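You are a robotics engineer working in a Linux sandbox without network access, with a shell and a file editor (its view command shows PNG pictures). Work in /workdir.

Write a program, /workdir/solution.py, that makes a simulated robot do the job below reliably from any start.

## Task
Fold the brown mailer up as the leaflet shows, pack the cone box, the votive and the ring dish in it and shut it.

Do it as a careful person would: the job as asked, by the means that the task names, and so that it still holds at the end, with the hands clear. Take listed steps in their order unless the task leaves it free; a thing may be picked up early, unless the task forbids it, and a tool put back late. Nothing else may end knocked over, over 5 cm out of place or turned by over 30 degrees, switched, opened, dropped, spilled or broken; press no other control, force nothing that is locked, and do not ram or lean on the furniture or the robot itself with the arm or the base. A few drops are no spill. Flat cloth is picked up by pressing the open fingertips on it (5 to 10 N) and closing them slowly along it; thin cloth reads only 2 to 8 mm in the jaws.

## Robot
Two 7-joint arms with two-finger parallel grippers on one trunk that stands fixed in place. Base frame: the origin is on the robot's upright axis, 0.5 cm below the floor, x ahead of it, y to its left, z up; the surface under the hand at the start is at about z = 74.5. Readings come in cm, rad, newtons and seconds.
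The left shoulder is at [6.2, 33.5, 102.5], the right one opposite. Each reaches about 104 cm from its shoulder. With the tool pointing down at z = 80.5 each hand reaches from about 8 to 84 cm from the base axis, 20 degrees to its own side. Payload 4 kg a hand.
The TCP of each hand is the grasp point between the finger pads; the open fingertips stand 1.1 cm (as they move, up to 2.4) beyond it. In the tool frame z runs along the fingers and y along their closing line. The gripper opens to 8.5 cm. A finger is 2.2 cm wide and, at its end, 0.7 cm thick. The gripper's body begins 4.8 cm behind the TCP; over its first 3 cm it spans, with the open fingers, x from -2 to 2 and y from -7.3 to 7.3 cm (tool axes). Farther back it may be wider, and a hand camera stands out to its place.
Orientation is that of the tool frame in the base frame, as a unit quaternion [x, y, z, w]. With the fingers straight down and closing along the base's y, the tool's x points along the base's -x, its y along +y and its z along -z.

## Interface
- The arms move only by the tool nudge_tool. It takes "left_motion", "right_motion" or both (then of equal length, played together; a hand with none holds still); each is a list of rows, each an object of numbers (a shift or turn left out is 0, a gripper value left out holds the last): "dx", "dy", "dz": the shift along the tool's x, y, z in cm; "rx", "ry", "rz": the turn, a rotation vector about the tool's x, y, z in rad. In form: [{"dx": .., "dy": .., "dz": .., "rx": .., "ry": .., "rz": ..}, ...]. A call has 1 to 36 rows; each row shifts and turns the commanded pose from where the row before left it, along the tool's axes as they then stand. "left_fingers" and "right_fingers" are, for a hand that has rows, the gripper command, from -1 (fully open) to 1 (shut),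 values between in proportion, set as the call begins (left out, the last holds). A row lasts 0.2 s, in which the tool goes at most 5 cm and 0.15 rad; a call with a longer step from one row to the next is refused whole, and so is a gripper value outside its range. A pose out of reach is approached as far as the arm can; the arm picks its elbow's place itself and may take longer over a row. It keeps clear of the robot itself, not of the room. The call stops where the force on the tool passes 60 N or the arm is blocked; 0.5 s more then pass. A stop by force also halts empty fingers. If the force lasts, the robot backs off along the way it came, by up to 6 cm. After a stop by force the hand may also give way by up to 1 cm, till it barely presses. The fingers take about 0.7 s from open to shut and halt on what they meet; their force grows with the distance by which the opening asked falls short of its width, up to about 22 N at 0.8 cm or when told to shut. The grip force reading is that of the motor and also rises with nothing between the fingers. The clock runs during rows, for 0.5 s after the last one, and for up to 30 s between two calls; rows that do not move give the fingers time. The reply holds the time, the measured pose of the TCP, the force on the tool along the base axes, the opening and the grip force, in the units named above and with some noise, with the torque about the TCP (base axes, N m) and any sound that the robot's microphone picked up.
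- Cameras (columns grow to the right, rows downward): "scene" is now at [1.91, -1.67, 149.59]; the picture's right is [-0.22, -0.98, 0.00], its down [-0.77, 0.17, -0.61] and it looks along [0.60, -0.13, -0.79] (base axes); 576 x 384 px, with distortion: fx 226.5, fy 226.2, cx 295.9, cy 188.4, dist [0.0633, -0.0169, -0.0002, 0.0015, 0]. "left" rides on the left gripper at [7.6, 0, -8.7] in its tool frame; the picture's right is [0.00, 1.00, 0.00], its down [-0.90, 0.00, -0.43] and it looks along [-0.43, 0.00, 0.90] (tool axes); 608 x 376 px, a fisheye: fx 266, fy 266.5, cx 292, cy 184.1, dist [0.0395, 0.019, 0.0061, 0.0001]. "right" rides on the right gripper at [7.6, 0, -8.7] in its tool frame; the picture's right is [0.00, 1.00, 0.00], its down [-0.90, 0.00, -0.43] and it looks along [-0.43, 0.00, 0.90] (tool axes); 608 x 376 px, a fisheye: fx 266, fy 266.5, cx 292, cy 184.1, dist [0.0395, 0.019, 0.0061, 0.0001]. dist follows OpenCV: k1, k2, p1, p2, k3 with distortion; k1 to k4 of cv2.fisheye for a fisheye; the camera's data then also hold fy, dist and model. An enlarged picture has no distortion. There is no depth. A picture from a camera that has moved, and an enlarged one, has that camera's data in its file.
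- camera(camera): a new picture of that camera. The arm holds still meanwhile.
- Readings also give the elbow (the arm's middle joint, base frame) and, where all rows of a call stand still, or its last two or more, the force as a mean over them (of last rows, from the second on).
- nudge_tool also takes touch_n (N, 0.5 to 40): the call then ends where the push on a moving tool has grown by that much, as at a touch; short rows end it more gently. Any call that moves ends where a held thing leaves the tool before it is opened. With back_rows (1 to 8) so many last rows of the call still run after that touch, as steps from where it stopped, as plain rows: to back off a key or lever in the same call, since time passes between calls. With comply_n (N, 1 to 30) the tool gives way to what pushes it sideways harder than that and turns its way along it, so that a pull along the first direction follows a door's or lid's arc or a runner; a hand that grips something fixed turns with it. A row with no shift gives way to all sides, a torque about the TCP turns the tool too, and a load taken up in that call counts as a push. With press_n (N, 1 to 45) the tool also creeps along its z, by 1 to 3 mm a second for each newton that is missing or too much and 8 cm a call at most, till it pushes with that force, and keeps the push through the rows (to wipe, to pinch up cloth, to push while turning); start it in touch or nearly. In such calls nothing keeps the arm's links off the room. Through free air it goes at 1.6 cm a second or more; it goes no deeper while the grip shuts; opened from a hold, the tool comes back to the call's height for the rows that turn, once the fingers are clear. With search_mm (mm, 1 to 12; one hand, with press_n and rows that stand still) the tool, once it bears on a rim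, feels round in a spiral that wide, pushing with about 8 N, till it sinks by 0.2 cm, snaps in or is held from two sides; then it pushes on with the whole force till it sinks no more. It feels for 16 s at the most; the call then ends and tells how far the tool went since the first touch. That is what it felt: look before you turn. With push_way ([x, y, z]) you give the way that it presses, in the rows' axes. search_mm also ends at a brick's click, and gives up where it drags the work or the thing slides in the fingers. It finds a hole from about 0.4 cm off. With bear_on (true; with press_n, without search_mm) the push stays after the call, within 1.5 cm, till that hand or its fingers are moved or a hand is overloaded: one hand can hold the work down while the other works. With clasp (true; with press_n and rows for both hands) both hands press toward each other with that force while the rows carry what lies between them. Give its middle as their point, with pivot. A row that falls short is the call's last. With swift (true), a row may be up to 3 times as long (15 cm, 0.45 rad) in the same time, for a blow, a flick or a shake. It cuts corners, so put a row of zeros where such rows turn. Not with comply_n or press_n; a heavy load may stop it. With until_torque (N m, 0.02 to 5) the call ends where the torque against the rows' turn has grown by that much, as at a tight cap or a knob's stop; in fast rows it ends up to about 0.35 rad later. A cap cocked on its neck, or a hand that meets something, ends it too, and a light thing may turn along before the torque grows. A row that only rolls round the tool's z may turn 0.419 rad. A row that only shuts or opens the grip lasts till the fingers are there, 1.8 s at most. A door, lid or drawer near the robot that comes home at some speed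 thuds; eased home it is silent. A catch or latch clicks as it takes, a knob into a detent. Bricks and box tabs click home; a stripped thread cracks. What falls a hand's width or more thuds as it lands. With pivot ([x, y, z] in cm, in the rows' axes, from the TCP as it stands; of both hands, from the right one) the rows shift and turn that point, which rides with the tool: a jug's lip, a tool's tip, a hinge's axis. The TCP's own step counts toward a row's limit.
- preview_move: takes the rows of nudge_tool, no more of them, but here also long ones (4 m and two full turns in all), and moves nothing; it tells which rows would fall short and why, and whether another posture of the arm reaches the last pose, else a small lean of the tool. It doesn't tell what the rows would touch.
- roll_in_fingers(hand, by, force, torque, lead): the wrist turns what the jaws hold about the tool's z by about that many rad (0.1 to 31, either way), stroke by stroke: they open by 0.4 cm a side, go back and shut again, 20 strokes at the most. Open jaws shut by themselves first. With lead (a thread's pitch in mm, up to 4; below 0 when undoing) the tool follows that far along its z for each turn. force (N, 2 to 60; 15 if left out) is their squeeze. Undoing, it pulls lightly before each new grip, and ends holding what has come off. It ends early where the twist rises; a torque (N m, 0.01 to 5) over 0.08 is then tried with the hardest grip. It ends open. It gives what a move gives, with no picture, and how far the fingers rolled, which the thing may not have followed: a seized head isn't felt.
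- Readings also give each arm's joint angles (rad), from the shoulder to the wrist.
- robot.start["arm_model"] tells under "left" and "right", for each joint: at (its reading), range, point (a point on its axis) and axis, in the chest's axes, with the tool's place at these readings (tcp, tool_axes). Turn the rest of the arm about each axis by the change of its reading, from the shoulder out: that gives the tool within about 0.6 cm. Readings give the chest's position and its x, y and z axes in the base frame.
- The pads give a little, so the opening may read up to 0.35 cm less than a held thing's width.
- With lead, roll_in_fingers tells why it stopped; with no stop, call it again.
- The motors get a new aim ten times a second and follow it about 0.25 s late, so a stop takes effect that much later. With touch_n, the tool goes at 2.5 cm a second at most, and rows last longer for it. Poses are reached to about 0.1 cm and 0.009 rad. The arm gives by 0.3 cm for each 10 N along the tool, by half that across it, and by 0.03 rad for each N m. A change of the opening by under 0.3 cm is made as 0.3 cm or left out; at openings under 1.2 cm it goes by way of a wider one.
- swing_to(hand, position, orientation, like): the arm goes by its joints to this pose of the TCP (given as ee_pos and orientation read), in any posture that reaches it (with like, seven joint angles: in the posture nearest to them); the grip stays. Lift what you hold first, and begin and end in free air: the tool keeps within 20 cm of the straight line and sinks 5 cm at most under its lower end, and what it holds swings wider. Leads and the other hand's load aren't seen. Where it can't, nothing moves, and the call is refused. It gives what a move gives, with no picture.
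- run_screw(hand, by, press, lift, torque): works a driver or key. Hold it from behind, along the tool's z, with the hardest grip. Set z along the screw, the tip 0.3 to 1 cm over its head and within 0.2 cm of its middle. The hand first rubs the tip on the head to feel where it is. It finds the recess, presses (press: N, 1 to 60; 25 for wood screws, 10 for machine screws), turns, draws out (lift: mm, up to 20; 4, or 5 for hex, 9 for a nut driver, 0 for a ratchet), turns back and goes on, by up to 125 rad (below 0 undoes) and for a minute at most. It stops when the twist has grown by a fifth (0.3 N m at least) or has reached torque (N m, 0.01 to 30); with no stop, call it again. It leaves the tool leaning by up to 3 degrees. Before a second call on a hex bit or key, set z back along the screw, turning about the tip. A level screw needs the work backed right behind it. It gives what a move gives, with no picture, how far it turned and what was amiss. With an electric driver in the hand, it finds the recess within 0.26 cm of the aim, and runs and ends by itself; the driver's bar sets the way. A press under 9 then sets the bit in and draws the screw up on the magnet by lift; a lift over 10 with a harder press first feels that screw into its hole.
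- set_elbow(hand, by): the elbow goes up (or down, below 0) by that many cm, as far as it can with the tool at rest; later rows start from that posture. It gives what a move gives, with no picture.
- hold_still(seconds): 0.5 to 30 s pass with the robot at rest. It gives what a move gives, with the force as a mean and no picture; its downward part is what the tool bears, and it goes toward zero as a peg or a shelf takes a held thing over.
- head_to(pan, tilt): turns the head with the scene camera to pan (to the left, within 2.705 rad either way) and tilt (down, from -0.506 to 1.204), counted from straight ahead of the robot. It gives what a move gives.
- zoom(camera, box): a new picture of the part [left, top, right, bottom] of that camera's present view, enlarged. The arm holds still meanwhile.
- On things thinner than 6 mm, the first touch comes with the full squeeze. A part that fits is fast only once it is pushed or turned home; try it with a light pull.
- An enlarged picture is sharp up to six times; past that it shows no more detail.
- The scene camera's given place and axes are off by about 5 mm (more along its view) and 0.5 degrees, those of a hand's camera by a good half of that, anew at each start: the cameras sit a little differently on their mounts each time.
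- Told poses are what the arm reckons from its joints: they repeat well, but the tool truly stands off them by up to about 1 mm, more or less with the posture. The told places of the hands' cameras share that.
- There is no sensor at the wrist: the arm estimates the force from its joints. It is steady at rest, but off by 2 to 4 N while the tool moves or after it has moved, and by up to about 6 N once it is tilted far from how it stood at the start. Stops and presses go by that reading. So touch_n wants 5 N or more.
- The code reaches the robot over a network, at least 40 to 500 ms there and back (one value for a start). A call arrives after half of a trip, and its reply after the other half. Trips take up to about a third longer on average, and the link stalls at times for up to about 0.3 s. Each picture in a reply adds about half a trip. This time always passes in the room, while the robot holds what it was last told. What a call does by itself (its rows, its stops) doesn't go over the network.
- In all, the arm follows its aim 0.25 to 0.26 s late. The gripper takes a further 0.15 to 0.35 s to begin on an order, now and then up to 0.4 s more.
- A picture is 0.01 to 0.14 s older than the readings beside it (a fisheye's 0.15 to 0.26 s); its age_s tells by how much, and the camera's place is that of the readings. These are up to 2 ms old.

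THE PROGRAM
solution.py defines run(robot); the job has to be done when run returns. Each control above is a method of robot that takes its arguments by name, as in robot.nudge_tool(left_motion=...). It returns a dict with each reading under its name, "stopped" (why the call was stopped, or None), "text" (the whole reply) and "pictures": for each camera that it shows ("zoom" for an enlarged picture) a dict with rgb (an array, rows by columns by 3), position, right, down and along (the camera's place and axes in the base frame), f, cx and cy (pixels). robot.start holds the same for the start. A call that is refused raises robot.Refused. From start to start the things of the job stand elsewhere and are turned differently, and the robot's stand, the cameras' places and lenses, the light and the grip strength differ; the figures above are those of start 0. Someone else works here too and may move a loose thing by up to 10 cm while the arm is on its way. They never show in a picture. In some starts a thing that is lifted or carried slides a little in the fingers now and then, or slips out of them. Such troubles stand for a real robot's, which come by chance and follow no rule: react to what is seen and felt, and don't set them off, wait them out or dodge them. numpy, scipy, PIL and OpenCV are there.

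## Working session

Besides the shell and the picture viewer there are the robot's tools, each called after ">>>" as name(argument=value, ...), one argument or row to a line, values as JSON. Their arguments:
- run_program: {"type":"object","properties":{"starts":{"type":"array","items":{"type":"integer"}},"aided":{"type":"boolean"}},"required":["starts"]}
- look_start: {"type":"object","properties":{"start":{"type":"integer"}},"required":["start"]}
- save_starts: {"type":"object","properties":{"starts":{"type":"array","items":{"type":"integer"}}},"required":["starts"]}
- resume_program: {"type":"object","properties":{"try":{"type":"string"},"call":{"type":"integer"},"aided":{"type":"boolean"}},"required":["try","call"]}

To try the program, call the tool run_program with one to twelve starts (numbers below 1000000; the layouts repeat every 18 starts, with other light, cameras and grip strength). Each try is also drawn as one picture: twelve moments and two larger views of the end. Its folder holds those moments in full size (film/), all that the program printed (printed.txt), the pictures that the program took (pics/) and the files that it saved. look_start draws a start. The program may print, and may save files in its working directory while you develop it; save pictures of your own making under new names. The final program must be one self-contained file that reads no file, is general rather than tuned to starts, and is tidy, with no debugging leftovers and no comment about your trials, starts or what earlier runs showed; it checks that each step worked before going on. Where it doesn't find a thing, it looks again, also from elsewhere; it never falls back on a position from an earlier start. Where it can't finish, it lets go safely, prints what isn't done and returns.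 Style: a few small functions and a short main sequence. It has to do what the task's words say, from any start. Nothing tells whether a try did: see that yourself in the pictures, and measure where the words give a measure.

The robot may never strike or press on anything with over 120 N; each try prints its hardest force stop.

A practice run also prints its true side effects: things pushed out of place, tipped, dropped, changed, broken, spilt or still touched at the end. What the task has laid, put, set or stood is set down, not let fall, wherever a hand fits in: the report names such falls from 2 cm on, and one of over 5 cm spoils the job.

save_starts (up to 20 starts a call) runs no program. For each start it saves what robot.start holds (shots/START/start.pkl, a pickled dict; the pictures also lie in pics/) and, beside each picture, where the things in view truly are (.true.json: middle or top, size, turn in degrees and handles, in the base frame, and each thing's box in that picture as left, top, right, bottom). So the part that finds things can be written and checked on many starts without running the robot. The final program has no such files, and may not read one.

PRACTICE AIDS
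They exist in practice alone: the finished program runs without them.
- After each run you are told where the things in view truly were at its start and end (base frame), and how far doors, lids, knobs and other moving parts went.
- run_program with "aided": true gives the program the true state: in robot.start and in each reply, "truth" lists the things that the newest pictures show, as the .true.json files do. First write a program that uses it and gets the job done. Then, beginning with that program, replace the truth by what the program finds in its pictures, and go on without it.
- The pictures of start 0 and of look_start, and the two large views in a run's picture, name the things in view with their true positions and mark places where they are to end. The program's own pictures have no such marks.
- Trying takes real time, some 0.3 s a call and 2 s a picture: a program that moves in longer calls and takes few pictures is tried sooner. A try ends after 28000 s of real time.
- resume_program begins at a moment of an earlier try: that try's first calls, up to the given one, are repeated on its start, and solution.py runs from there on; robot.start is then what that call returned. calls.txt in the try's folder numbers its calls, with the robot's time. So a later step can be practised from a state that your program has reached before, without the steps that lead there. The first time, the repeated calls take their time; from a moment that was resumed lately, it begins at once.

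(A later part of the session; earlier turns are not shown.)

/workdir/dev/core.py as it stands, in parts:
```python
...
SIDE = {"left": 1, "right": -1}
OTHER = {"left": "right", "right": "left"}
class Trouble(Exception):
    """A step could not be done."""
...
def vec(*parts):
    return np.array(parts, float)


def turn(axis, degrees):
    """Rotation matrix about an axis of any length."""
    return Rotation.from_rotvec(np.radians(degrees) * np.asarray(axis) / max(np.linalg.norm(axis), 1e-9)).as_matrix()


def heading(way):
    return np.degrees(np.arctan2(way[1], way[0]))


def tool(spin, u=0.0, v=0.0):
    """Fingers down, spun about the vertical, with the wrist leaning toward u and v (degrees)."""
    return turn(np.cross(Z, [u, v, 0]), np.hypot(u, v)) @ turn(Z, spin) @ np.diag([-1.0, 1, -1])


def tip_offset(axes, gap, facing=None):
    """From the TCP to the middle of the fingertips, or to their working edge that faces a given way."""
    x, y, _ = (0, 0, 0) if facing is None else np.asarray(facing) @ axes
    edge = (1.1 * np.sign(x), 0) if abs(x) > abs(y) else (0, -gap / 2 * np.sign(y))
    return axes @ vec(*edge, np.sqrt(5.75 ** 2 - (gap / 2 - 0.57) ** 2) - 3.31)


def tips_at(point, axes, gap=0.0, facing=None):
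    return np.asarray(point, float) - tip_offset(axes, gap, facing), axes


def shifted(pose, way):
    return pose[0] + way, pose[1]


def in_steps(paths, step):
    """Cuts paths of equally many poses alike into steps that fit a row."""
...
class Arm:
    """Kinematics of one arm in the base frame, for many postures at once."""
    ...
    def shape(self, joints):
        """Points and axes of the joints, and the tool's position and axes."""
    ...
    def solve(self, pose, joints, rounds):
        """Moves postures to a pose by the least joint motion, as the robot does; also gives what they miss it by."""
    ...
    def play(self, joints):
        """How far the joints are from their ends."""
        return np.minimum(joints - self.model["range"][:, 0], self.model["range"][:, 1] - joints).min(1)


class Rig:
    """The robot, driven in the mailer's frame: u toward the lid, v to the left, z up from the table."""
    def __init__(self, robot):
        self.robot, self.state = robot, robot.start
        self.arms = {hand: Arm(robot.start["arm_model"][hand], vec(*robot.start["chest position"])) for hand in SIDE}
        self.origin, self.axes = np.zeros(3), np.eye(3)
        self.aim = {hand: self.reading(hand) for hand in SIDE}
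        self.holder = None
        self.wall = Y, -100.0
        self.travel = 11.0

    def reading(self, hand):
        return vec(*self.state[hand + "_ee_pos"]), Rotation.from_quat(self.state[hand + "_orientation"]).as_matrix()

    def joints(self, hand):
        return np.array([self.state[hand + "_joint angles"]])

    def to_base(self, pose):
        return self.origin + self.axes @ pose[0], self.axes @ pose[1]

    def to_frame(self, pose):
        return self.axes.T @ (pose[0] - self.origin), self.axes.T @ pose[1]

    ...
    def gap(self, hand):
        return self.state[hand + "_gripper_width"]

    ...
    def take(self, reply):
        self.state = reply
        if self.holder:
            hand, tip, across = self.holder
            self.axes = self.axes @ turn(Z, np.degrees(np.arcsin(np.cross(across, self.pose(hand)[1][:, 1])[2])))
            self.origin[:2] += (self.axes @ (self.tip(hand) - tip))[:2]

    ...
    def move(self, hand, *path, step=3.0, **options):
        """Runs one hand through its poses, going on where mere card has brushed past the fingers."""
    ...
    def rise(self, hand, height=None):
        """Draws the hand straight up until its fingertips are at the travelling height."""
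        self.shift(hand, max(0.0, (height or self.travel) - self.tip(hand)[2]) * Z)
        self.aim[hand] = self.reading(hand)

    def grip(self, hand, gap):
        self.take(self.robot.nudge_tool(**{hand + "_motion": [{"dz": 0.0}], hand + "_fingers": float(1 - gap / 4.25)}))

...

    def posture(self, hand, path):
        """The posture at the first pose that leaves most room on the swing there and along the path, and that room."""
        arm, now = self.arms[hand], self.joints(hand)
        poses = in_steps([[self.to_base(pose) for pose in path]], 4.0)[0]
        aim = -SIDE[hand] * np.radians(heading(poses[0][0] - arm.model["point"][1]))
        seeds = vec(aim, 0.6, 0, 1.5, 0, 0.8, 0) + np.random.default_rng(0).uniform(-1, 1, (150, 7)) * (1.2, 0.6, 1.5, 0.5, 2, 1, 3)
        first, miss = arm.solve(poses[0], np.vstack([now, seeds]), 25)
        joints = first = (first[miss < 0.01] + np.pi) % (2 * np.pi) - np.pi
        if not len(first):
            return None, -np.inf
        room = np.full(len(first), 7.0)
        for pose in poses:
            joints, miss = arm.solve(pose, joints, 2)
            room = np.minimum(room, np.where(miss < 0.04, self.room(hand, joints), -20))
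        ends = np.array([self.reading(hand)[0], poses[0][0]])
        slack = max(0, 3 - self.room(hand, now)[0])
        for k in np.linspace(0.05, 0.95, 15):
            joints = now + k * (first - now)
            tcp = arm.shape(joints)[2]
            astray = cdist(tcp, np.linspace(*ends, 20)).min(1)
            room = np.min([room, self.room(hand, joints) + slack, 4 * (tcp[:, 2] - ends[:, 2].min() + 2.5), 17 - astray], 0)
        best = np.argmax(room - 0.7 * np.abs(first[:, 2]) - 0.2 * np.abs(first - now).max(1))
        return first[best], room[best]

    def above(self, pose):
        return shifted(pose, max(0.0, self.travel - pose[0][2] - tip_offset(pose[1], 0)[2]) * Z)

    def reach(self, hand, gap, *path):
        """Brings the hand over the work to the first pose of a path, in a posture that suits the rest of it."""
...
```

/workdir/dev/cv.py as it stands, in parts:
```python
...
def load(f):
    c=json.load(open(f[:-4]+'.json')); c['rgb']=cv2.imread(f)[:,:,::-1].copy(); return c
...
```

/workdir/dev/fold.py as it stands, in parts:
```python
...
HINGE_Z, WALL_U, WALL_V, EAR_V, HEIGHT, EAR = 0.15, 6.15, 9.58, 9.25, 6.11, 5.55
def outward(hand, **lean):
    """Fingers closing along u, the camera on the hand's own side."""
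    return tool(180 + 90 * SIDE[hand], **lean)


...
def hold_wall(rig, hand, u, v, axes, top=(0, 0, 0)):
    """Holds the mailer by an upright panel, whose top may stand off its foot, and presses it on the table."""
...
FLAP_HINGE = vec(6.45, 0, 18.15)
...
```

```bash
cd /workdir; cat dev/fold.py; cat dev/spy.py; cat dev/t2.py; cat dev/b dev/l dev/k dev/m.py
```

```text
# ---------------------------------------------------------------- folding

CREASE_TIME = 5.0
HINGE_Z, WALL_U, WALL_V, EAR_V, HEIGHT, EAR = 0.15, 6.15, 9.58, 9.25, 6.11, 5.55


def outward(hand, **lean):
    """Fingers closing along u, the camera on the hand's own side."""
    return tool(180 + 90 * SIDE[hand], **lean)


def hold_down(rig, hand):
    """Pins the flat blank to the table with both fingertips."""
    rig.reach(hand, 8, tips_at((7.5, 1.5 * SIDE[hand], 1.4), outward(hand, v=20 * SIDE[hand]), 8))
    if not rig.touch(hand, -1.5 * Z):
        raise Trouble("the blank was not felt")
    rig.bear(hand, 40)


def hold_wall(rig, hand, u, v, axes, top=(0, 0, 0)):
    """Holds the mailer by an upright panel, whose top may stand off its foot, and presses it on the table."""
    way = [tips_at(point, axes, 0.3) for point in (vec(u, v, 5) + top, (u, v, 2.8), (u, v, 1.3))]
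    rig.reach(hand, 3.5, *way)
    rig.move(hand, way[1])
    rig.grip(hand, 1.3)
    rig.move(hand, way[2])
    rig.touch(hand, -1.5 * Z)
    rig.grip(hand, 0)
    rig.bear(hand, 30)


def let_go(rig, hand, gap=None):
    if rig.holder and rig.holder[0] == hand:
        rig.ride(None)
    rig.move(hand, rig.pose(hand))
    if gap:
        rig.grip(hand, gap)
    rig.rise(hand)


def on_flap(hinge, out, degrees, radius):
    """A point on the back of a flap that is raised by this angle."""
    a = np.radians(degrees)
    return hinge + radius * (np.cos(a) * out + np.sin(a) * Z) + HINGE_Z * (np.sin(a) * out - np.cos(a) * Z)


def pry(rig, hand, hinge, out, length, axes, newtons, then):
    """Lifts a flat flap by its edge with the side of the shut fingers, so that it stays partly up."""
    def finger(degrees, off, up=0.0):
        return tips_at(on_flap(hinge, out, degrees, length) + off * out + up * Z, axes, 0, -out)

    rig.reach(hand, 0, finger(0, 0.9, 0.7), *then[::4])
    idle = rig.force(hand)
    rig.touch(hand, -1.3 * Z)
    table, bite = rig.tip(hand)[2], 0.15
    rig.move(hand, finger(0, 0.7, table + 0.06), finger(0, -bite, table + 0.06), step=0.15)
    length = (rig.tip(hand, -out) - hinge) @ out
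    rig.move(hand, finger(0, 0.15, table + 0.06), finger(0, 0.1, table - 0.12), finger(0, -bite, table - 0.08), step=0.1)
    for _ in range(8):
        missing = newtons - (rig.force(hand) - idle) @ out
        log('  edge %.2f z %.2f bite %.2f missing %.1f' % ((rig.tip(hand, -out) - hinge) @ out - length, rig.tip(hand)[2] - table, bite, missing))
        if missing < 1.5:
            break
        bite += min(0.5, missing / 20)
        rig.move(hand, finger(0, -bite, table - 0.05), step=0.1)
    rig.move(hand, *[finger(a, -bite - 0.35 * min(1, a / 15), table) for a in 52 * np.linspace(0.1, 1, 20) ** 2])
    rig.wait(1.5)
    rig.move(hand, finger(42, 1.3), finger(20, 1.2))


def behind(hinge, out, length, axes, degrees):
    """The shut fingers pushing on the back of a flap that is raised by this angle."""
    if degrees < 90:
        point = on_flap(hinge, out, degrees, length - 0.25) - np.interp(degrees, [50, 90], [1.5, 1.0]) * Z
    else:
        point = on_flap(hinge, out, degrees, length - 1.2)
    return tips_at(point, axes, 0, -out)


def crease(rig, hand, way, out):
    """Follows a flap round, holds it there till the crease has set, and lets it back."""
    rig.move(hand, shifted(way[0], 1.4 * out), *way)
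    rig.wait(CREASE_TIME)
    back = way[:len(way) // 3:-2]
    rig.move(hand, *back, shifted(back[-1], 1.5 * out))
    rig.rise(hand)


def fold_front_wall(rig, hand):
    side, axes = SIDE[hand], tool(180)
    way = [behind(vec(-WALL_U, 6.5 * side, HINGE_Z), -X, HEIGHT, axes, a) for a in range(20, 143, 4)]
    pry(rig, hand, vec(-WALL_U, 2.1 * side, HINGE_Z), -X, HEIGHT, axes, 18, way)
    crease(rig, hand, way, -X)


def fold_front_ear(rig, hand):
    """Sweeps an ear of the standing front wall round into the box, creases it and sets the wall up again."""
    side = SIDE[hand]

    def finger(degrees):
        a = np.radians(degrees)
        axes = tool(180, -15 * np.cos(a), 15 * side * max(0, np.sin(a)))
        return tips_at((-6.5 + 4.7 * np.sin(a), side * (EAR_V + 4.7 * np.cos(a)), 2), axes)

    way = [finger(a) for a in range(-60, 136, 5)]
    rig.reach(hand, 0, *way[::3])
    rig.move(hand, *way)
    rig.wait(CREASE_TIME)
    rig.move(hand, *way[:20:-2])
    rig.rise(hand)
    rig.move(hand, *[tips_at((u, 6 * side, z), tool(180), 0, X) for u, z in ((-9.5, 10), (-9.5, 5), (-6.3, 5))])
    rig.shift(hand, -2.5 * X, step=0.15)


def fold_back_ear(rig, hand):
    out, axes = SIDE[hand] * Y, outward(hand)
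    hinge = vec(8.8, 0, HINGE_Z) + EAR_V * out
    way = [behind(hinge, out, EAR, axes, a) for a in range(20, 157, 4)]
    pry(rig, hand, hinge, out, EAR, axes, 6, way)
    crease(rig, hand, way, out)


def crease_side(rig, hand):
    """Pries a side's inner wall off the table and creases the outer wall, which then stands half up."""
    out, axes = SIDE[hand] * Y, tool(270)
    hinge = vec(-0.5, 0, HINGE_Z) + WALL_V * out
    way = [behind(hinge, out, np.interp(a, [70, 100], [12.57, 11.7]), axes, a) for a in range(10, 103, 4)]
    pry(rig, hand, hinge + 6.3 * out, out, 6.27, axes, 10, way)
    crease(rig, hand, way, out)


def raise_back_wall(rig, hand):
    """Takes the back wall by the corner of its ear and stands it up."""
    def grasp(degrees):
        point = vec(WALL_U, SIDE[hand] * EAR_V, HINGE_Z) + turn(Y, -degrees) @ vec(3.8, 0, 5.0)
        axes = tool(0, u=15 - degrees / 4.5)
        return tips_at(point + 0.6 * axes[:, 2], axes)

    way = [grasp(a) for a in range(0, 89, 2)]
    rig.reach(hand, 3, *way[::11])
    rig.grip(hand, 0)
    rig.move(hand, *way)
    rig.touch(hand, vec(-0.8, 0, -1.2), 8)
    rig.shift(hand, vec(0.4, 0, 0.5))
    rig.travel = 27


def roll_side(rig, hand):
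    """Stands a side's outer wall up, rolls its inner wall over the ears and presses its tabs home with the palm."""
    side = SIDE[hand]

    def finger(u, v, z, gap, lean):
        return tips_at((u, side * v, z), tool(0, u=-lean), gap, side * Y)

    over = [finger(0, v, z, 5.8, 15) for v, z in ((19, 8.4), (11, 8.0), (8, 7.8), (6.2, 7.4), (5.7, 6.5), (5.7, 5.5))]
    closing = (0, 5.4, 5.2, 4.8, 15), (0, 5.4, 3.6, 4.1, 15), (1, 6.4, 2.6, 3.2, 20), (3.5, 7.4, 2.2, 2.2, 36), (3.5, 8.2, 1.8, 1.4, 36)
    pinch = finger(3.5, 8.55, 1.5, 1.4, 36)
    rig.reach(hand, 5.8, *over, finger(*closing[1]), pinch)
    rig.move(hand, *over, step=0.7)
    for u, v, z, gap, lean in closing:
        rig.move(hand, finger(u, v, z, gap, lean), step=0.7)
        rig.grip(hand, gap)
    rig.move(hand, pinch, step=0.3)
    rig.grip(hand, 0.65)
    heard = ""
    for _ in range(14):
        rig.shift(hand, -0.3 * Z, step=0.2)
        heard += rig.state["text"]
        if rig.force(hand)[2] > (42 if "click" in heard else 50):
            break
    if "click" not in heard:
        raise Trouble(f"the {hand} side's tabs did not click home")
    rig.grip(hand, 0)
    rig.wait(3)
    rig.bear(hand, 30)


LID_HINGE, LID = vec(6.2, 0, 6.26), 11.9
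FLAP_HINGE = vec(6.45, 0, 18.15)


def fold_flap(rig, hand):
    """Turns the tuck flap over by its side edge, then squeezes it against the lid."""
    def grasp(degrees, v=5.9):
        R = turn(Y, -degrees)
        return tips_at(FLAP_HINGE + R @ vec(0, v, 3.8), R @ tool(270, v=80))

    rig.reach(hand, 4, grasp(0, 12), grasp(0), grasp(60), grasp(120), grasp(70, 12))
    rig.move(hand, grasp(0))
    rig.grip(hand, 0)
    for b in (0, 40, 80): rig.move(hand, *[grasp(a) for a in range(b + 5, b + 41, 5)])
    rig.wait(3)
    rig.move(hand, *[grasp(a) for a in range(110, 69, -10)])
    rig.grip(hand, 3)
    rig.move(hand, grasp(70, 12))

    def finger(ahead, up, gap):
        return tips_at(FLAP_HINGE + (-ahead, 3, up), outward(hand), gap, X)

    rig.reach(hand, 6, finger(4.2, 3, 6), finger(0, -4, 0))
    for ahead, up, gap in ((4.2, -2.2, 6), (3.8, -2.6, 4.5), (3, -3.6, 4.5), (2.2, -3.8, 3), (1.2, -4.1, 1.6), (0.3, -4.2, 0)):
        rig.move(hand, finger(ahead, up, gap), step=0.7)
        rig.grip(hand, gap)
    rig.wait(CREASE_TIME)
    rig.move(hand, finger(3.5, -4, 6), finger(4.2, -2, 6), finger(4.2, 2, 6), step=0.5, **{hand + "_fingers": -0.4})


def fold_wing(rig, hand):
    side = SIDE[hand]

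    def finger(degrees):
        a = np.radians(degrees)
        out, back = vec(-np.sin(a), side * np.cos(a), 0), vec(np.cos(a), side * np.sin(a), 0)
        axes = tool(0, np.interp(degrees, [0, 90, 140], [8, -15, -35]), side * np.interp(degrees, [0, 90, 160], [15, 25, 10]))
        return tips_at(vec(6.3, 8.5 * side, 9.6) + 3.4 * out + 1.2 * back, axes)

    rig.reach(hand, 0, shifted(finger(-30), 5 * side * Y), *[finger(a) for a in range(-30, 171, 40)], finger(50))
    for b in range(-30, 170, 40): rig.move(hand, *[finger(a) for a in range(b, b + 41, 5)])
    rig.wait(CREASE_TIME)
    rig.move(hand, *[finger(a) for a in range(160, 49, -10)])
    rig.rise(hand)
ARM_MODEL={'left': {'at': [0.35064, 0.42167, -0.35605, 1.3467, 0.14504, 1.39871, 2.43945], 'range': [[-3.05433, 3.05433], [-2.19911, 2.19911], [-3.05433, 3.05433], [0.03491, 2.53073], [-3.05433, 3.05433], [-2.04204, 2.04204], [-3.05433, 3.05433]], 'point': [[6.0, 33.0, -12.84], [6.18, 33.5, 0.0], [14.49, 31.15, 19.2], [22.18, 27.7, 38.48], [37.45, 13.93, 35.0], [45.41, 7.17, 33.19], [45.39, 7.15, 16.44]], 'axis': [[0.0, 0.0, -1.0], [0.3435, 0.9391, 0.0], [0.3844, -0.1406, 0.9124], [0.6207, 0.771, -0.1427], [0.7517, -0.6369, -0.1712], [0.6464, 0.763, -0.0003], [-0.0003, -0.0002, -1.0]], 'slides': [False, False, False, False, False, False, False], 'tcp': [45.39, 7.15, 2.24], 'tool_axes': [[-1.0, 0.0007, 0.0003], [0.0007, 1.0, -0.0002], [-0.0003, -0.0002, -1.0]]}, 'right': {'at': [0.63862, 0.41801, 1.27444, 1.50325, -0.39811, 1.51599, -2.50961], 'range': [[-3.05433, 3.05433], [-2.19911, 2.19911], [-3.05433, 3.05433], [0.03491, 2.53073], [-3.05433, 3.05433], [-2.04204, 2.04204], [-3.05433, 3.05433]], 'point': [[6.0, -33.0, -12.84], [6.32, -33.43, 0.0], [13.56, -28.85, 19.23], [20.75, -23.28, 38.2], [37.86, -35.12,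 36.77], [46.39, -41.37, 36.17], [46.37, -41.35, 19.43]], 'axis': [[0.0, 0.0, 1.0], [-0.5961, 0.8029, 0.0], [-0.326, -0.242, -0.9139], [0.5277, 0.7555, -0.3883], [-0.8046, 0.5911, 0.0567], [0.592, 0.8059, -0.0013], [0.0023, 0.0, 1.0]], 'slides': [False, False, False, False, False, False, False], 'tcp': [46.33, -41.35, 5.22], 'tool_axes': [[-1.0, 0.0016, 0.0023], [0.0016, 1.0, 0.0], [-0.0023, 0.0, -1.0]]}}
import sys, time, traceback, json
np.set_printoptions(precision=2, suppress=True, linewidth=200)
LOG = open('log.txt', 'w'); JL = open('joints.txt', 'w')
def log(*a): print(*a, file=LOG, flush=True)
def f1(v, n=1): return ','.join(f'{x:.{n}f}'.replace('-0.0','0.0') if n==1 else f'{x:.{n}f}' for x in v)
class Spy:
    def __init__(s, robot, n=0):
        s._r = robot; s.start = dict(robot.start); s.start.setdefault('arm_model', ARM_MODEL); s.Refused = robot.Refused; s.n = n; s.rig = None
        s.T = {t['name']: t for t in s.start.get('truth') or []}; s.shown = {}; s.scene = s.start['pictures'].get('scene')
        if 'left_ee_pos' not in s.start: s.start.update(s.hold_still(seconds=0.5))
    def __getattr__(s, name):
        def call(**k):
            fr = [f for f in traceback.extract_stack() if f.name not in ('call','move','move_both','touch','shift','grip','bear','wait','swing','rise','reach','<lambda>')][-1]
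            try: r = getattr(s._r, name)(**k)
            except s.Refused as e:
                log('REFUSED', name, fr.name, str(e)[:300]); raise
            s.n += 1
            now = {t['name']: t for t in r.get('truth') or []}; s.T.update(now)
            if 'left_ee_pos' in r and s.rig:
                g = s.rig; old = g.state; g.state = r
                hs = [h for h in SIDE if h + '_motion' in k or k.get('hand') == h] or list(SIDE)
                A = {''.join(w[0] for w in n[13:].split()): round(t['now']) for n, t in sorted(now.items()) if 'now' in t}
                m = now.get('brown mailer')
                if m: A['M'] = f1(np.round(g.axes.T @ (np.array(m['centre']) - g.origin) * 4) / 4) + f"y{round(m['yaw'] + 90 - np.degrees(np.arctan2(g.axes[1,0], g.axes[0,0])))}t{m['tilt']}"
                ch = {a: b for a, b in A.items() if s.shown.get(a, 0) != b}; s.shown.update(A)
                tag = {'nudge_tool': 'T' if 'touch_n' in k else 'P' if 'press_n' in k else 'G' if any(h + '_fingers' in k for h in SIDE) else '', 'swing_to': 'S', 'hold_still': 'W'}.get(name, name)
                log(f"{s.n} {fr.name} {tag}", *[f"{h[0]}[{f1(g.tip(h))}]w{g.gap(h):.2f} F[{f1(g.force(h),0)}]" for h in hs], *[f'{a}={b}' for a, b in ch.items()])
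                print(s.n, fr.name, tag, *[f"{h[0]} {f1(r[h+'_joint angles'],2)} e {f1(r[h+'_elbow'],0)}" for h in SIDE], file=JL, flush=True)
                g.state = old
                extra = [l for l in r['text'].split('\n') if not l.startswith(('time_s', 'left_', 'right_', 'chest', 'head', 'left joints', 'right joints', 'truth', 'stops so far', 'hardest press')) and 'changed by as much' not in l and 'mean' not in l]
                if extra: log('   !', ' | '.join(extra)[:220])
            return r
        return call
def true_frame(g):
    T = g.robot.T; m = T['brown mailer']; c = np.array(m['centre'], float); a = m['yaw'] + 90
    g.origin = vec(c[0], c[1], T['votive']['foot_top_z'][0] if not g.origin[2] else g.origin[2]); g.axes = turn(Z, a)
def begin(robot, n=0):
    spy = Spy(robot, n); g = Rig(spy); spy.rig = g
    if spy.T: true_frame(g)
    return g
def shot(g, at=(0, 0, 3), half=20):
    s = g.robot
    if s.scene is None: s.scene = s.camera(camera='scene')['pictures']['scene']
    c = s.scene; d = g.origin + g.axes @ np.array(at, float) - c['position']; zc = d @ c['along']
    x, y, w = c['cx'] + c['f'] * (d @ c['right']) / zc, c['cy'] + c['f'] * (d @ c['down']) / zc, c['f'] * half / zc
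    s.zoom(camera='scene', box=[int(x - w), int(y - w / 1.5), int(x + w), int(y + w / 1.5)])
def run(robot):
    g = begin(robot, N0)
    try: trial(g)
    except Exception: log(traceback.format_exc()[-700:])
def trial(g):
    g.wait(0.5); true_frame(g); g.travel=27; g.wall=(Y,-48)
    g.move('left',tips_at((-2,16,24),tool(0,u=-10)))
    hold_wall(g,'right',-WALL_U,-4,outward('right',v=-22))
    fold_flap(g,'left')
    shot(g,(0,0,10))
    fold_wing(g,'left')
    shot(g,(0,0,10))
#!/bin/bash
# b trial [first call number]
cd /workdir; { cat dev/core.py dev/fold.py dev/see.py dev/main.py dev/spy.py dev/$1.py 2>/dev/null; echo; echo "N0=${2:-0}"; } > solution.py; python3 -m py_compile solution.py
#!/bin/bash
# l [run[_start]]
if [ -z "$1" ]; then n=$(ls /workdir/runs | cut -d_ -f1 | sort -n | tail -1); else n=$(printf %03d $((10#$1))); fi
for d in /workdir/runs/${n}_start${2:-*}; do echo $d; cat $d/log.txt; done
#!/bin/bash
/workdir/dev/l "$@" | grep -E '=|^ |Trouble|REF|Error|runs/' | grep -v -E '^ +(File|~|\^|try:|raise)' | cut -c1-210
#!/usr/bin/env python3
"""montage: m.py [run] [first:last] [cols] [scale]"""
import sys,glob,os
from PIL import Image,ImageDraw
a=sys.argv[1:]+['']*4
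runs=sorted(glob.glob('/workdir/runs/*'),key=lambda s:int(os.path.basename(s).split('_')[0]))
d=runs[-1] if a[0] in ('','-') else [r for r in runs if int(os.path.basename(r).split('_')[0])==int(a[0])][0]
fs=[f for f in sorted(glob.glob(d+'/pics/*.png')) if not os.path.basename(f).startswith('000_')]
if a[1] not in ('','-'):
    if ':' in a[1]: fs=eval('fs[%s]'%a[1])
    else: fs=[fs[int(k)] for k in a[1].split(',')]
cols=int(a[2] or min(3,len(fs))); sc=float(a[3] or 1)
w,h=int(592*sc),int(384*sc)
W=Image.new('RGB',(w*cols,h*((len(fs)+cols-1)//cols)))
for k,f in enumerate(fs):
    im=Image.open(f).convert('RGB'); im=im.resize((int(im.width*sc),int(im.height*sc)),Image.LANCZOS)
    ImageDraw.Draw(im).text((3,3),os.path.basename(f)[:-4],fill=(255,255,0)); W.paste(im,(w*(k%cols),h*(k//cols)))
W.save('/workdir/tmp/a.png'); print(d,len(fs))
```

>>> resume_program(
  try="053_start0",
  call=221,
  aided=true,
)

```text
start 0: the program ran to its end; ended at 594 s after 14 calls; force stops 0; side effects: mailer is still touched; mailer front is still touched; picture: runs/055_start0/film.png
truly, at the start (base frame, cm): brown mailer middle [46.7, -16.1, 74.7], turned -86.0 degrees; cone box middle [60.7, -36.4, 75.5], turned -120.0 degrees; brown mailer inside top [47.1, -16.1, 74.8], turned -86.0 degrees; votive middle [53.0, 10.9, 75.6], turned -176.0 degrees; ring dish middle [70.8, -34.3, 75.4], turned 152.0 degrees; drain pin middle [47.6, 18.8, 77.3], turned -89.0 degrees; drain pin middle [42.8, 18.7, 77.3], turned -89.0 degrees; brown mailer left inner wall middle [45.2, 3.2, 74.7], turned to 0.0 degrees (shut 90.0, open 0.0); drain pin middle [52.4, 18.9, 77.3], turned -89.0 degrees; brown mailer left wall top middle [45.5, -0.1, 74.7], turned to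 0.0 degrees (shut 90.0, open 0.0); pin block middle [47.6, 18.8, 75.6], turned -89.0 degrees; brown mailer left outer wall middle [45.7, -3.5, 74.7], turned to 0.0 degrees (shut 90.0, open 0.0); brown mailer left back ear middle [54.8, -3.5, 74.7], turned to 0.0 degrees (shut 90.0, open 0.0); brown mailer left front ear middle [36.7, -4.8, 74.7], turned to -0.0 degrees (shut 90.0, open 0.0); brown mailer right inner wall middle [48.1, -35.4, 74.7], turned to 0.0 degrees (shut 90.0, open 0.0); planter core middle [45.4, 26.2, 76.7], turned 91.0 degrees
truly, at the end (base frame, cm): brown mailer middle [48.2, -16.3, 74.7], turned -87.0 degrees; cone box middle [60.7, -36.4, 75.5], turned -120.0 degrees; brown mailer inside top [48.6, -16.3, 74.8], turned -87.0 degrees; votive middle [53.0, 10.9, 75.6], turned -176.0 degrees; ring dish middle [70.8, -34.3, 75.4], turned 152.0 degrees; brown mailer front wall middle [42.0, -16.6, 77.7], turned to 89.9 degrees (shut 90.0, open 0.0); brown mailer right front ear middle [45.2, -25.7, 77.6], turned to 89.5 degrees (shut 90.0, open 0.0); brown mailer right inner wall middle [48.6, -25.2, 77.7], turned to 85.8 degrees (shut 90.0, open 0.0); brown mailer right outer wall middle [48.6, -25.9, 77.7], turned to 89.6 degrees (shut 90.0, open 0.0); brown mailer right wall top middle [48.6, -25.6, 80.7], turned to 93.6 degrees (shut 90.0, open 0.0); brown mailer back wall middle [54.3, -16.0, 77.7], turned to 89.8 degrees (shut 90.0, open 0.0); brown mailer left front ear middle [44.3, -7.2, 77.6], turned to 89.6 degrees (shut 90.0, open 0.0); brown mailer left inner wall middle [47.7, -7.4, 77.9], turned to 100.7 degrees (shut 90.0, open 0.0); brown mailer left outer wall middle [47.7, -6.7, 77.7], turned to 89.7 degrees (shut 90.0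, open 0.0); brown mailer left wall top middle [47.7, -7.1, 80.8], turned to 78.5 degrees (shut 90.0, open 0.0); brown mailer lid middle [54.5, -16.0, 86.8], turned to -1.0 degrees (shut 90.0, open 0.0)
truly, parts that move: brown mailer left inner wall turns from 90 (shut) to 0 (open) degrees: 0 at the start, 0 to 100.7 on the way, 100.7 at the end; brown mailer left wall top turns from 90 (shut) to 0 (open) degrees: 0 at the start, 0 to 78.5 on the way, 78.5 at the end; brown mailer left outer wall turns from 90 (shut) to 0 (open) degrees: 0 at the start, 0 to 89.7 on the way, 89.7 at the end; brown mailer left back ear turns from 90 (shut) to 0 (open) degrees: 0 at the start, 0 to 0 on the way, 0 at the end; brown mailer left front ear turns from 90 (shut) to 0 (open) degrees: -0 at the start, -0 to 89.6 on the way, 89.6 at the end; brown mailer right inner wall turns from 90 (shut) to 0 (open) degrees: 0 at the start, 0 to 85.8 on the way, 85.8 at the end; brown mailer right lid wing turns from 90 (shut) to 0 (open) degrees: 0.1 at the start, 0.1 to 0.1 on the way, 0.1 at the end; brown mailer left lid wing turns from 90 (shut) to 0 (open) degrees: 0.1 at the start, 0.1 to 0.1 on the way, 0.1 at the end
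```

```bash
cd /workdir; dev/l
```

```text
/workdir/runs/055_start0
222 trial W l[2.6,8.8,11.9]w3.05 F[0,2,0] r[3.0,-9.4,11.5]w3.05 F[-1,-1,0] lfe=90 liw=101 low=90 lwt=78 l=-1 rfe=90 riw=86 row=90 rwt=94 M=0.0,0.0,0.2y0t0
223 trial  l[-2.0,15.9,24.1]w3.05 F[0,0,-0] bw=90 fw=89 tf=-1
224 hold_wall  r[3.0,-9.4,27.0]w3.05 F[-0,-2,-0]
225 hold_wall G r[3.0,-9.3,27.1]w3.56 F[-1,-1,0]
   room 3.9 [ 1.    0.38  1.36  1.79 -0.72  1.49 -0.99]
226 hold_wall S r[-6.2,-4.0,27.0]w3.56 F[-1,-1,2]
227 hold_wall  r[-6.2,-4.1,5.2]w3.56 F[1,-2,1]
228 hold_wall  r[-6.2,-4.1,2.9]w3.56 F[-0,-2,1]
229 hold_wall G r[-6.2,-4.1,2.8]w1.35 F[0,-2,1]
230 hold_wall  r[-6.2,-4.0,1.3]w1.35 F[1,-0,2]
231 hold_wall T r[-6.2,-4.1,0.7]w1.32 F[1,-0,4]
232 hold_wall G r[-6.2,-4.1,0.7]w0.27 F[1,0,3] fw=90
233 hold_wall P r[-6.2,-4.1,0.7]w0.27 F[-5,-2,31]
234 fold_flap  l[-2.1,16.0,27.1]w3.05 F[0,1,-2]
235 fold_flap G l[-2.1,16.0,27.1]w4.05 F[0,0,-1]
   room -12.3 [ 0.25  0.76  0.24  1.8  -1.66  1.5  -0.62]
Traceback (most recent call last):
  File "solution.py", line 530, in run
    try: trial(g)
         ~~~~~^^^
  File "solution.py", line 536, in trial
    fold_flap(g,'left')
    ~~~~~~~~~^^^^^^^^^^
  File "solution.py", line 447, in fold_flap
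    rig.reach(hand, 4, grasp(0, 12), grasp(0), grasp(60), grasp(120), grasp(70, 12))
    ~~~~~~~~~^^^^^^^^^^^^^^^^^^^^^^^^^^^^^^^^^^^^^^^^^^^^^^^^^^^^^^^^^^^^^^^^^^^^^^^
  File "solution.py", line 250, in reach
    raise Trouble(f"the {hand} arm has no room for its next move")
<run_path>.Trouble: the left arm has no room for its next move
```

```bash
cd /workdir; cat > dev/dry.py <<'EOF'
"""kinematic stand-in for the robot"""
import pickle, json, glob, sys, time
src = ''.join(open(f'/workdir/dev/{n}.py').read() for n in ('core','fold','see','main') if glob.glob(f'/workdir/dev/{n}.py'))
exec(compile(src,'src','exec'))
np.set_printoptions(precision=2, suppress=True, linewidth=200)
def log(*a): pass
def truth(n):
    T={}
    for f in glob.glob(f'/workdir/shots/{n}/pics/*.true.json'):
        d=json.load(open(f)); d=d if isinstance(d,list) else d.get('things',d)
        for t in d: T[t['name']]=t
    return T
class Dry:
    class Refused(Exception): pass
    def __init__(s,n):
        s.start=pickle.load(open(f'/workdir/shots/{n}/start.pkl','rb')); s.st={k:v for k,v in s.start.items()}
        s.arms={h:Arm(s.start['arm_model'][h],vec(*s.start['chest position'])) for h in SIDE}; s.st['text']='click'; s.st['stopped']=None; s.rig=None; s.worst=99
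    def put(s,h,p,R,q):
        s.st[h+'_ee_pos']=list(p); s.st[h+'_orientation']=list(Rotation.from_matrix(R).as_quat()); s.st[h+'_joint angles']=list(q)
    def nudge_tool(s,**k):
        s.st['stopped']=None
        for h in SIDE:
            if h+'_fingers' in k: s.st[h+'_gripper_width']=4.25*(1-k[h+'_fingers'])
            rs=k.get(h+'_motion',[])
            if 'touch_n' in k: rs=rs[:int(len(rs)*0.55)]; s.st['stopped']='force'
            for r in rs:
                p=vec(*s.st[h+'_ee_pos']); R=Rotation.from_quat(s.st[h+'_orientation']).as_matrix()
                d=[r.get(a,0) for a in ('dx','dy','dz','rx','ry','rz')]
                p=p+R@d[:3]; R=R@Rotation.from_rotvec(d[3:]).as_matrix()
                q,m=s.arms[h].solve((p,R),np.array([s.st[h+'_joint angles']]),3)
                s.put(h,p,R,q[0])
                s.worst=min(s.worst,s.rig.room(h,q)[0] if m[0]<0.02 else -20)
        return dict(s.st)
    def swing_to(s,hand,position,orientation,like):
        s.st['stopped']=None; s.put(hand,position,Rotation.from_quat(orientation).as_matrix(),like); return dict(s.st)
    def hold_still(s,seconds): s.st['stopped']=None; return dict(s.st)
def parts(g,hand,joints):
    arm, other = g.arms[hand], OTHER[hand]
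    balls, others = arm.balls(joints), g.arms[other].balls(g.joints(other))[0]
    x, y, z = balls.transpose(2, 0, 1)
    D=cdist(balls.reshape(-1, 3), others) - Arm.RADII
    gaps = dict(wall=balls @ g.wall[0] - g.wall[1], mast=np.hypot(x + 2, y) - 8, bar=np.maximum(x - 14, z - 90), other=D.min(1).reshape(x.shape) - 1)
    out={k:(round((v-Arm.RADII).min(),1),int((v-Arm.RADII).argmin())) for k,v in gaps.items()}
    out['other']+=(int(D[out['other'][1]].argmin()),)
    out['play']=round(25*arm.play(joints)[0],1); return {k:tuple(map(float,v)) if isinstance(v,tuple) else float(v) for k,v in out.items()}
def explain(g,hand,path):
    q,room=g.posture(hand,path); print('room',room,q)
    if q is None: return
    arm=g.arms[hand]; now=g.joints(hand); q=q[None]
    for k in np.linspace(0,1,6):
        j=now+k*(q-now); print(' swing',g.to_frame((arm.shape(j)[2][0],np.eye(3)))[0],parts(g,hand,j))
    for i,pose in enumerate(in_steps([[g.to_base(p) for p in path]],4.0)[0]):
        q,m=arm.solve(pose,q,2)
        if i%3==0: print(' path',q[0],m.round(3),parts(g,hand,q))
def setup(n):
    r=Dry(n); g=Rig(r); r.rig=g; T=truth(n); m=T['brown mailer']
    g.origin=vec(*m['centre'][:2],T['votive']['foot_top_z'][0]); g.axes=turn(Z,m['yaw']+90); g.T=T
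    return g
EOF
cat > tmp/d1.py <<'EOF'
exec(open('/workdir/dev/dry.py').read())
g=setup(0); g.origin[:2]=48.2,-16.3; g.travel=27; g.wall=(Y,-48)
g.reach('left',3,tips_at((-2,16,24),tool(0,u=-10)))
hold_wall(g,'right',-WALL_U,-4,outward('right',v=-22))
def grasp(degrees, v=5.9):
    R = turn(Y, -degrees)
    return tips_at(FLAP_HINGE + R @ vec(0, v, 3.8), R @ tool(270, v=80))
g.rise('left')
P=[grasp(0, 12), grasp(0), grasp(60), grasp(120), grasp(70, 12)]
explain(g,'left',[g.above(P[0]),*P,g.above(P[-1])])
EOF
python3 tmp/d1.py; ls shots/0 shots/0/pics
```

```text
room -11.282972013509152 [ 0.11  0.74  0.04  1.82 -1.62  1.36 -0.59]
 swing [-2.42 16.   29.33] {'wall': (40.3, 15.0), 'mast': (15.9, 3.0), 'bar': (16.6, 0.0), 'other': (19.8, 15.0, 7.0), 'play': 20.0}
 swing [-7.59 16.55 23.69] {'wall': (40.6, 12.0), 'mast': (18.1, 2.0), 'bar': (16.3, 0.0), 'other': (18.1, 16.0, 13.0), 'play': 19.4}
 swing [-10.68  14.89  22.08] {'wall': (39.8, 12.0), 'mast': (19.7, 1.0), 'bar': (16.0, 0.0), 'other': (16.4, 16.0, 13.0), 'play': 18.8}
 swing [-9.55 12.36 23.29] {'wall': (41.0, 16.0), 'mast': (20.6, 0.0), 'bar': (15.6, 0.0), 'other': (14.5, 16.0, 13.0), 'play': 18.2}
 swing [-3.46 11.34 25.65] {'wall': (40.4, 16.0), 'mast': (21.5, 0.0), 'bar': (15.2, 0.0), 'other': (14.8, 16.0, 13.0), 'play': 17.6}
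 swing [ 6.45 14.38 27.42] {'wall': (44.1, 16.0), 'mast': (22.6, 0.0), 'bar': (14.7, 0.0), 'other': (21.2, 16.0, 13.0), 'play': 17.1}
 path [ 0.11  0.74  0.04  1.82 -1.62  1.36 -0.59] [0.] {'wall': (44.1, 16.0), 'mast': (22.6, 0.0), 'bar': (14.7, 0.0), 'other': (21.2, 16.0, 13.0), 'play': 17.1}
 path [ 0.16  0.85  0.01  1.81 -1.69  1.32 -0.49] [0.] {'wall': (41.0, 16.0), 'mast': (22.5, 0.0), 'bar': (13.9, 0.0), 'other': (16.7, 16.0, 13.0), 'play': 18.0}
 path [ 0.23  0.85 -0.    1.85 -1.81  1.27 -0.19] [0.] {'wall': (37.9, 16.0), 'mast': (22.0, 0.0), 'bar': (13.9, 0.0), 'other': (13.9, 16.0, 13.0), 'play': 17.0}
 path [ 0.26  0.86  0.01  1.95 -1.92  1.31  0.27] [0.] {'wall': (37.9, 16.0), 'mast': (21.8, 0.0), 'bar': (13.8, 0.0), 'other': (12.9, 16.0, 13.0), 'play': 14.6}
 path [ 0.3   0.89  0.04  2.02 -2.03  1.39  0.72] [0.] {'wall': (37.8, 16.0), 'mast': (21.5, 0.0), 'bar': (13.6, 0.0), 'other': (11.9, 16.0, 13.0), 'play': 12.7}
 path [ 0.33  0.96  0.07  2.05 -2.09  1.5   1.14] [0.] {'wall': (37.8, 16.0), 'mast': (21.3, 0.0), 'bar': (13.0, 0.0), 'other': (11.3, 16.0, 13.0), 'play': 12.0}
 path [ 0.36  1.05  0.11  2.03 -2.13  1.63  1.53] [0.] {'wall': (37.7, 16.0), 'mast': (21.1, 0.0), 'bar': (12.2, 0.0), 'other': (10.9, 16.0, 13.0), 'play': 10.4}
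 path [ 0.39  1.14  0.16  1.99 -2.14  1.75  1.88] [0.] {'wall': (37.7, 16.0), 'mast': (20.8, 0.0), 'bar': (11.4, 0.0), 'other': (10.5, 16.0, 13.0), 'play': 7.4}
 path [ 0.36  1.11  0.16  2.02 -2.11  1.74  1.79] [0.] {'wall': (39.3, 16.0), 'mast': (21.1, 0.0), 'bar': (11.6, 0.0), 'other': (11.8, 16.0, 13.0), 'play': 7.6}
 path [ 0.3   1.03  0.15  2.08 -2.04  1.66  1.46] [0.] {'wall': (41.5, 16.0), 'mast': (21.6, 0.0), 'bar': (12.4, 0.0), 'other': (14.0, 16.0, 13.0), 'play': 9.5}
 path [ 0.23  0.94  0.15  2.12 -1.95  1.59  1.1 ] [0.] {'wall': (43.8, 16.0), 'mast': (22.1, 0.0), 'bar': (13.1, 0.0), 'other': (16.3, 16.0, 13.0), 'play': 10.4}
shots/0:
pics
start.pkl

shots/0/pics:
000_left.json
000_left.png
000_left.true.json
000_right.json
000_right.png
000_right.true.json
000_scene.json
000_scene.png
000_scene.true.json
```

```bash
cd /workdir; python3 - <<'EOF'
s=open('dev/core.py').read()
a=s.index('    def posture(self, hand, path):'); 
new='''    def rehearse(self, hand, joints, path):
        """Where rows along a path take these postures, and the least room that they have on the way."""
        room = np.full(len(joints), 7.0)
        for pose in in_steps([[self.to_base(pose) for pose in path]], 4.0)[0]:
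            joints, miss = self.arms[hand].solve(pose, joints, 2)
            room = np.minimum(room, np.where(miss < 0.04, self.room(hand, joints), -20))
        return joints, room

    def posture(self, hand, path):
        """The posture to swing to that leaves most room for a path (None if rows lead there as well), and that room."""
        arm, now, goal = self.arms[hand], self.joints(hand), self.to_base(path[0])
        aim = -SIDE[hand] * np.radians(heading(goal[0] - arm.model["point"][1]))
        seeds = vec(aim, 0.6, 0, 1.5, 0, 0.8, 0) + np.random.default_rng(0).uniform(-1, 1, (150, 7)) * (1.2, 0.6, 1.5, 0.5, 2, 1, 3)
        found, miss = arm.solve(goal, seeds, 25)
        straight, by_rows = self.rehearse(hand, now, [self.pose(hand), path[0]])
        first = np.vstack([straight, (found[miss < 0.01] + np.pi) % (2 * np.pi) - np.pi])
        line, room = np.linspace(self.reading(hand)[0], goal[0], 20), np.full(len(first), 6.0)
        for k in np.linspace(0.05, 0.95, 15):
            joints = now + k * (first - now)
            tcp = arm.shape(joints)[2]
            room = np.min([room, self.room(hand, joints), 4 * (tcp[:, 2] - line[:, 2].min() + 2.5), 17 - cdist(tcp, line).min(1)], 0)
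        room[0] = by_rows[0]
        room = np.minimum(room + max(0, 3 - self.room(hand, now)[0]), self.rehearse(hand, first, path)[1])
        best = np.argmax(room - 0.7 * np.abs(first[:, 2]) - 0.2 * np.abs(first - now).max(1))
        return first[best] if best else None, room[best]

    def above(self, pose):
        return shifted(pose, max(0.0, self.travel - pose[0][2] - tip_offset(pose[1], 0)[2]) * Z)

    def reach(self, hand, gap, *path):
        """Brings the hand over the work to the first pose of a path, in a posture that suits the rest of it."""
        self.rise(hand)
        self.grip(hand, gap)
        path = self.above(path[0]), *path, self.above(path[-1])
        joints, room = self.posture(hand, path)
        log('   room %.1f' % room, joints)
        if room < 0:
            raise Trouble(f"the {hand} arm has no room for its next move")
        if joints is not None:
            position, axes = self.to_base(path[0])
            self.take(self.robot.swing_to(hand=hand, position=position.tolist(), like=joints.tolist(),
                                          orientation=Rotation.from_matrix(axes).as_quat().tolist()))
            self.aim[hand] = self.reading(hand)
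            if self.state["stopped"]:
                raise Trouble(f"the {hand} arm was stopped: {self.state['stopped']}")
        self.move(hand, *path[:2])
'''
open('dev/core.py','w').write(s[:a]+new)
EOF
dev/b t2 221
```

```text
(no output)
```

>>> resume_program(
  try="053_start0",
  call=221,
  aided=true,
)

```text
start 0: the program ran to its end; ended at 593 s after 14 calls; force stops 0; side effects: mailer is still touched; mailer front is still touched; picture: runs/056_start0/film.png
truly, at the start (base frame, cm): brown mailer middle [46.7, -16.1, 74.7], turned -86.0 degrees; cone box middle [60.7, -36.4, 75.5], turned -120.0 degrees; brown mailer inside top [47.1, -16.1, 74.8], turned -86.0 degrees; votive middle [53.0, 10.9, 75.6], turned -176.0 degrees; ring dish middle [70.8, -34.3, 75.4], turned 152.0 degrees; drain pin middle [47.6, 18.8, 77.3], turned -89.0 degrees; drain pin middle [42.8, 18.7, 77.3], turned -89.0 degrees; brown mailer left inner wall middle [45.2, 3.2, 74.7], turned to 0.0 degrees (shut 90.0, open 0.0); drain pin middle [52.4, 18.9, 77.3], turned -89.0 degrees; brown mailer left wall top middle [45.5, -0.1, 74.7], turned to 0.0 degrees (shut 90.0, open 0.0); pin block middle [47.6, 18.8, 75.6], turned -89.0 degrees; brown mailer left outer wall middle [45.7, -3.5, 74.7], turned to 0.0 degrees (shut 90.0, open 0.0); brown mailer left back ear middle [54.8, -3.5, 74.7], turned to 0.0 degrees (shut 90.0, open 0.0); brown mailer left front ear middle [36.7, -4.8, 74.7], turned to -0.0 degrees (shut 90.0, open 0.0); brown mailer right inner wall middle [48.1, -35.4, 74.7], turned to 0.0 degrees (shut 90.0, open 0.0); planter core middle [45.4, 26.2, 76.7], turned 91.0 degrees
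truly, at the end (base frame, cm): brown mailer middle [48.1, -16.3, 74.7], turned -87.0 degrees; cone box middle [60.7, -36.4, 75.5], turned -120.0 degrees; brown mailer inside top [48.5, -16.3, 74.8], turned -87.0 degrees; votive middle [53.0, 10.9, 75.6], turned -176.0 degrees; ring dish middle [70.8, -34.3, 75.4], turned 152.0 degrees; brown mailer front wall middle [42.0, -16.6, 77.7], turned to 89.9 degrees (shut 90.0, open 0.0); brown mailer right front ear middle [45.2, -25.7, 77.6], turned to 89.5 degrees (shut 90.0, open 0.0); brown mailer right inner wall middle [48.6, -25.2, 77.7], turned to 85.8 degrees (shut 90.0, open 0.0); brown mailer right outer wall middle [48.6, -25.9, 77.7], turned to 89.6 degrees (shut 90.0, open 0.0); brown mailer right wall top middle [48.6, -25.6, 80.7], turned to 93.6 degrees (shut 90.0, open 0.0); brown mailer back wall middle [54.3, -16.0, 77.7], turned to 89.8 degrees (shut 90.0, open 0.0); brown mailer left front ear middle [44.2, -7.2, 77.6], turned to 89.6 degrees (shut 90.0, open 0.0); brown mailer left inner wall middle [47.7, -7.4, 77.9], turned to 100.7 degrees (shut 90.0, open 0.0); brown mailer left outer wall middle [47.6, -6.7, 77.7], turned to 89.7 degrees (shut 90.0, open 0.0); brown mailer left wall top middle [47.6, -7.0, 80.8], turned to 78.5 degrees (shut 90.0, open 0.0); brown mailer lid middle [54.4, -16.0, 86.8], turned to -1.1 degrees (shut 90.0, open 0.0)
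truly, parts that move: brown mailer left inner wall turns from 90 (shut) to 0 (open) degrees: 0 at the start, 0 to 100.7 on the way, 100.7 at the end; brown mailer left wall top turns from 90 (shut) to 0 (open) degrees: 0 at the start, 0 to 78.5 on the way, 78.5 at the end; brown mailer left outer wall turns from 90 (shut) to 0 (open) degrees: 0 at the start, 0 to 89.7 on the way, 89.7 at the end; brown mailer left back ear turns from 90 (shut) to 0 (open) degrees: 0 at the start, 0 to 0 on the way, 0 at the end; brown mailer left front ear turns from 90 (shut) to 0 (open) degrees: -0 at the start, -0 to 89.6 on the way, 89.6 at the end; brown mailer right inner wall turns from 90 (shut) to 0 (open) degrees: 0 at the start, 0 to 85.8 on the way, 85.8 at the end; brown mailer right lid wing turns from 90 (shut) to 0 (open) degrees: 0.1 at the start, 0.1 to 0.1 on the way, 0.1 at the end; brown mailer left lid wing turns from 90 (shut) to 0 (open) degrees: 0.1 at the start, 0.1 to 0.1 on the way, 0.1 at the end
```

```bash
cd /workdir; dev/l | tail -n +14; dev/m.py
```

```text
233 hold_wall P r[-6.2,-3.9,0.7]w0.32 F[-5,-1,30]
234 fold_flap  l[-2.1,16.0,27.0]w3.05 F[1,1,-2]
235 fold_flap G l[-2.0,16.0,27.1]w4.05 F[-0,2,-2]
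   room -12.1 [ 0.25  0.76  0.24  1.8  -1.66  1.5  -0.62]
Traceback (most recent call last):
  File "solution.py", line 534, in run
    try: trial(g)
         ~~~~~^^^
  File "solution.py", line 540, in trial
    fold_flap(g,'left')
    ~~~~~~~~~^^^^^^^^^^
  File "solution.py", line 451, in fold_flap
    rig.reach(hand, 4, grasp(0, 12), grasp(0), grasp(60), grasp(120), grasp(70, 12))
    ~~~~~~~~~^^^^^^^^^^^^^^^^^^^^^^^^^^^^^^^^^^^^^^^^^^^^^^^^^^^^^^^^^^^^^^^^^^^^^^^
  File "solution.py", line 253, in reach
    raise Trouble(f"the {hand} arm has no room for its next move")
<run_path>.Trouble: the left arm has no room for its next move
Traceback (most recent call last):
  File "/workdir/dev/m.py", line 14, in <module>
    W=Image.new('RGB',(w*cols,h*((len(fs)+cols-1)//cols)))
                                 ~~~~~~~~~~~~~~~~^^~~~~
ZeroDivisionError: integer division or modulo by zero
```

```bash
cd /workdir; cat >> dev/dry.py <<'EOF'
def explain_rows(g,hand,path):
    arm=g.arms[hand]; q=g.joints(hand)
    for i,pose in enumerate(in_steps([[g.to_base(p) for p in [g.pose(hand),*path]]],4.0)[0]):
        q,m=arm.solve(pose,q,2)
        if i%2==0: print(' rows',q[0],m.round(3),parts(g,hand,q))
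EOF
sed -i 's/^explain(.*/explain_rows(g,"left",[g.above(P[0])])/' tmp/d1.py; python3 tmp/d1.py; tail -2 runs/056_start0/joints.txt
```

```text
 rows [ 0.58  0.43 -0.33  1.37  0.29  1.27  2.12] [0.] {'wall': (40.3, 15.0), 'mast': (19.1, 2.0), 'bar': (16.5, 0.0), 'other': (19.8, 15.0, 7.0), 'play': 19.4}
 rows [ 0.49  0.34 -0.37  1.56  0.29  0.98  2.28] [0.01] {'wall': (41.1, 15.0), 'mast': (19.8, 4.0), 'bar': (16.9, 0.0), 'other': (20.6, 15.0, 7.0), 'play': 19.3}
 rows [ 0.35  0.27 -0.43  1.74  0.23  0.68  2.51] [0.01] {'wall': (42.2, 15.0), 'mast': (20.7, 4.0), 'bar': (17.1, 0.0), 'other': (20.6, 16.0, 13.0), 'play': 13.7}
 rows [ 0.12  0.25 -0.59  1.89  0.06  0.4   2.88] [0.02] {'wall': (43.4, 15.0), 'mast': (21.4, 0.0), 'bar': (17.2, 0.0), 'other': (20.6, 16.0, 13.0), 'play': 4.4}
 rows [-0.27  0.37 -0.95  1.99 -0.11  0.16  3.32] [0.04] {'wall': (44.6, 16.0), 'mast': (22.9, 0.0), 'bar': (16.8, 0.0), 'other': (20.6, 16.0, 13.0), 'play': -6.7}
 rows [-0.5   0.62 -1.21  2.05  0.01  0.01  3.56] [0.04] {'wall': (44.5, 16.0), 'mast': (25.2, 0.0), 'bar': (15.6, 0.0), 'other': (20.7, 16.0, 13.0), 'play': -12.7}
 rows [-0.59  0.91 -1.34  2.03  0.2  -0.01  3.75] [0.02] {'wall': (44.3, 16.0), 'mast': (27.3, 0.0), 'bar': (13.5, 0.0), 'other': (20.8, 16.0, 13.0), 'play': -17.4}
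 rows [-0.63  1.21 -1.46  1.94  0.38  0.12  3.94] [0.02] {'wall': (44.2, 16.0), 'mast': (28.8, 0.0), 'bar': (10.8, 0.0), 'other': (21.0, 16.0, 13.0), 'play': -22.2}
 rows [-0.61  1.51 -1.61  1.79  0.5   0.37  4.16] [0.02] {'wall': (44.1, 16.0), 'mast': (29.3, 0.0), 'bar': (7.8, 0.0), 'other': (21.2, 16.0, 13.0), 'play': -27.7}
234 fold_flap  l 0.95,0.41,0.25,1.38,0.02,1.23,2.37 e 16,20,141 r 0.60,0.85,0.91,2.15,-1.29,1.09,-0.33 e 33,-16,130
235 fold_flap G l 0.95,0.41,0.25,1.38,0.02,1.23,2.37 e 16,20,141 r 0.60,0.85,0.91,2.15,-1.29,1.09,-0.33 e 33,-16,130
```

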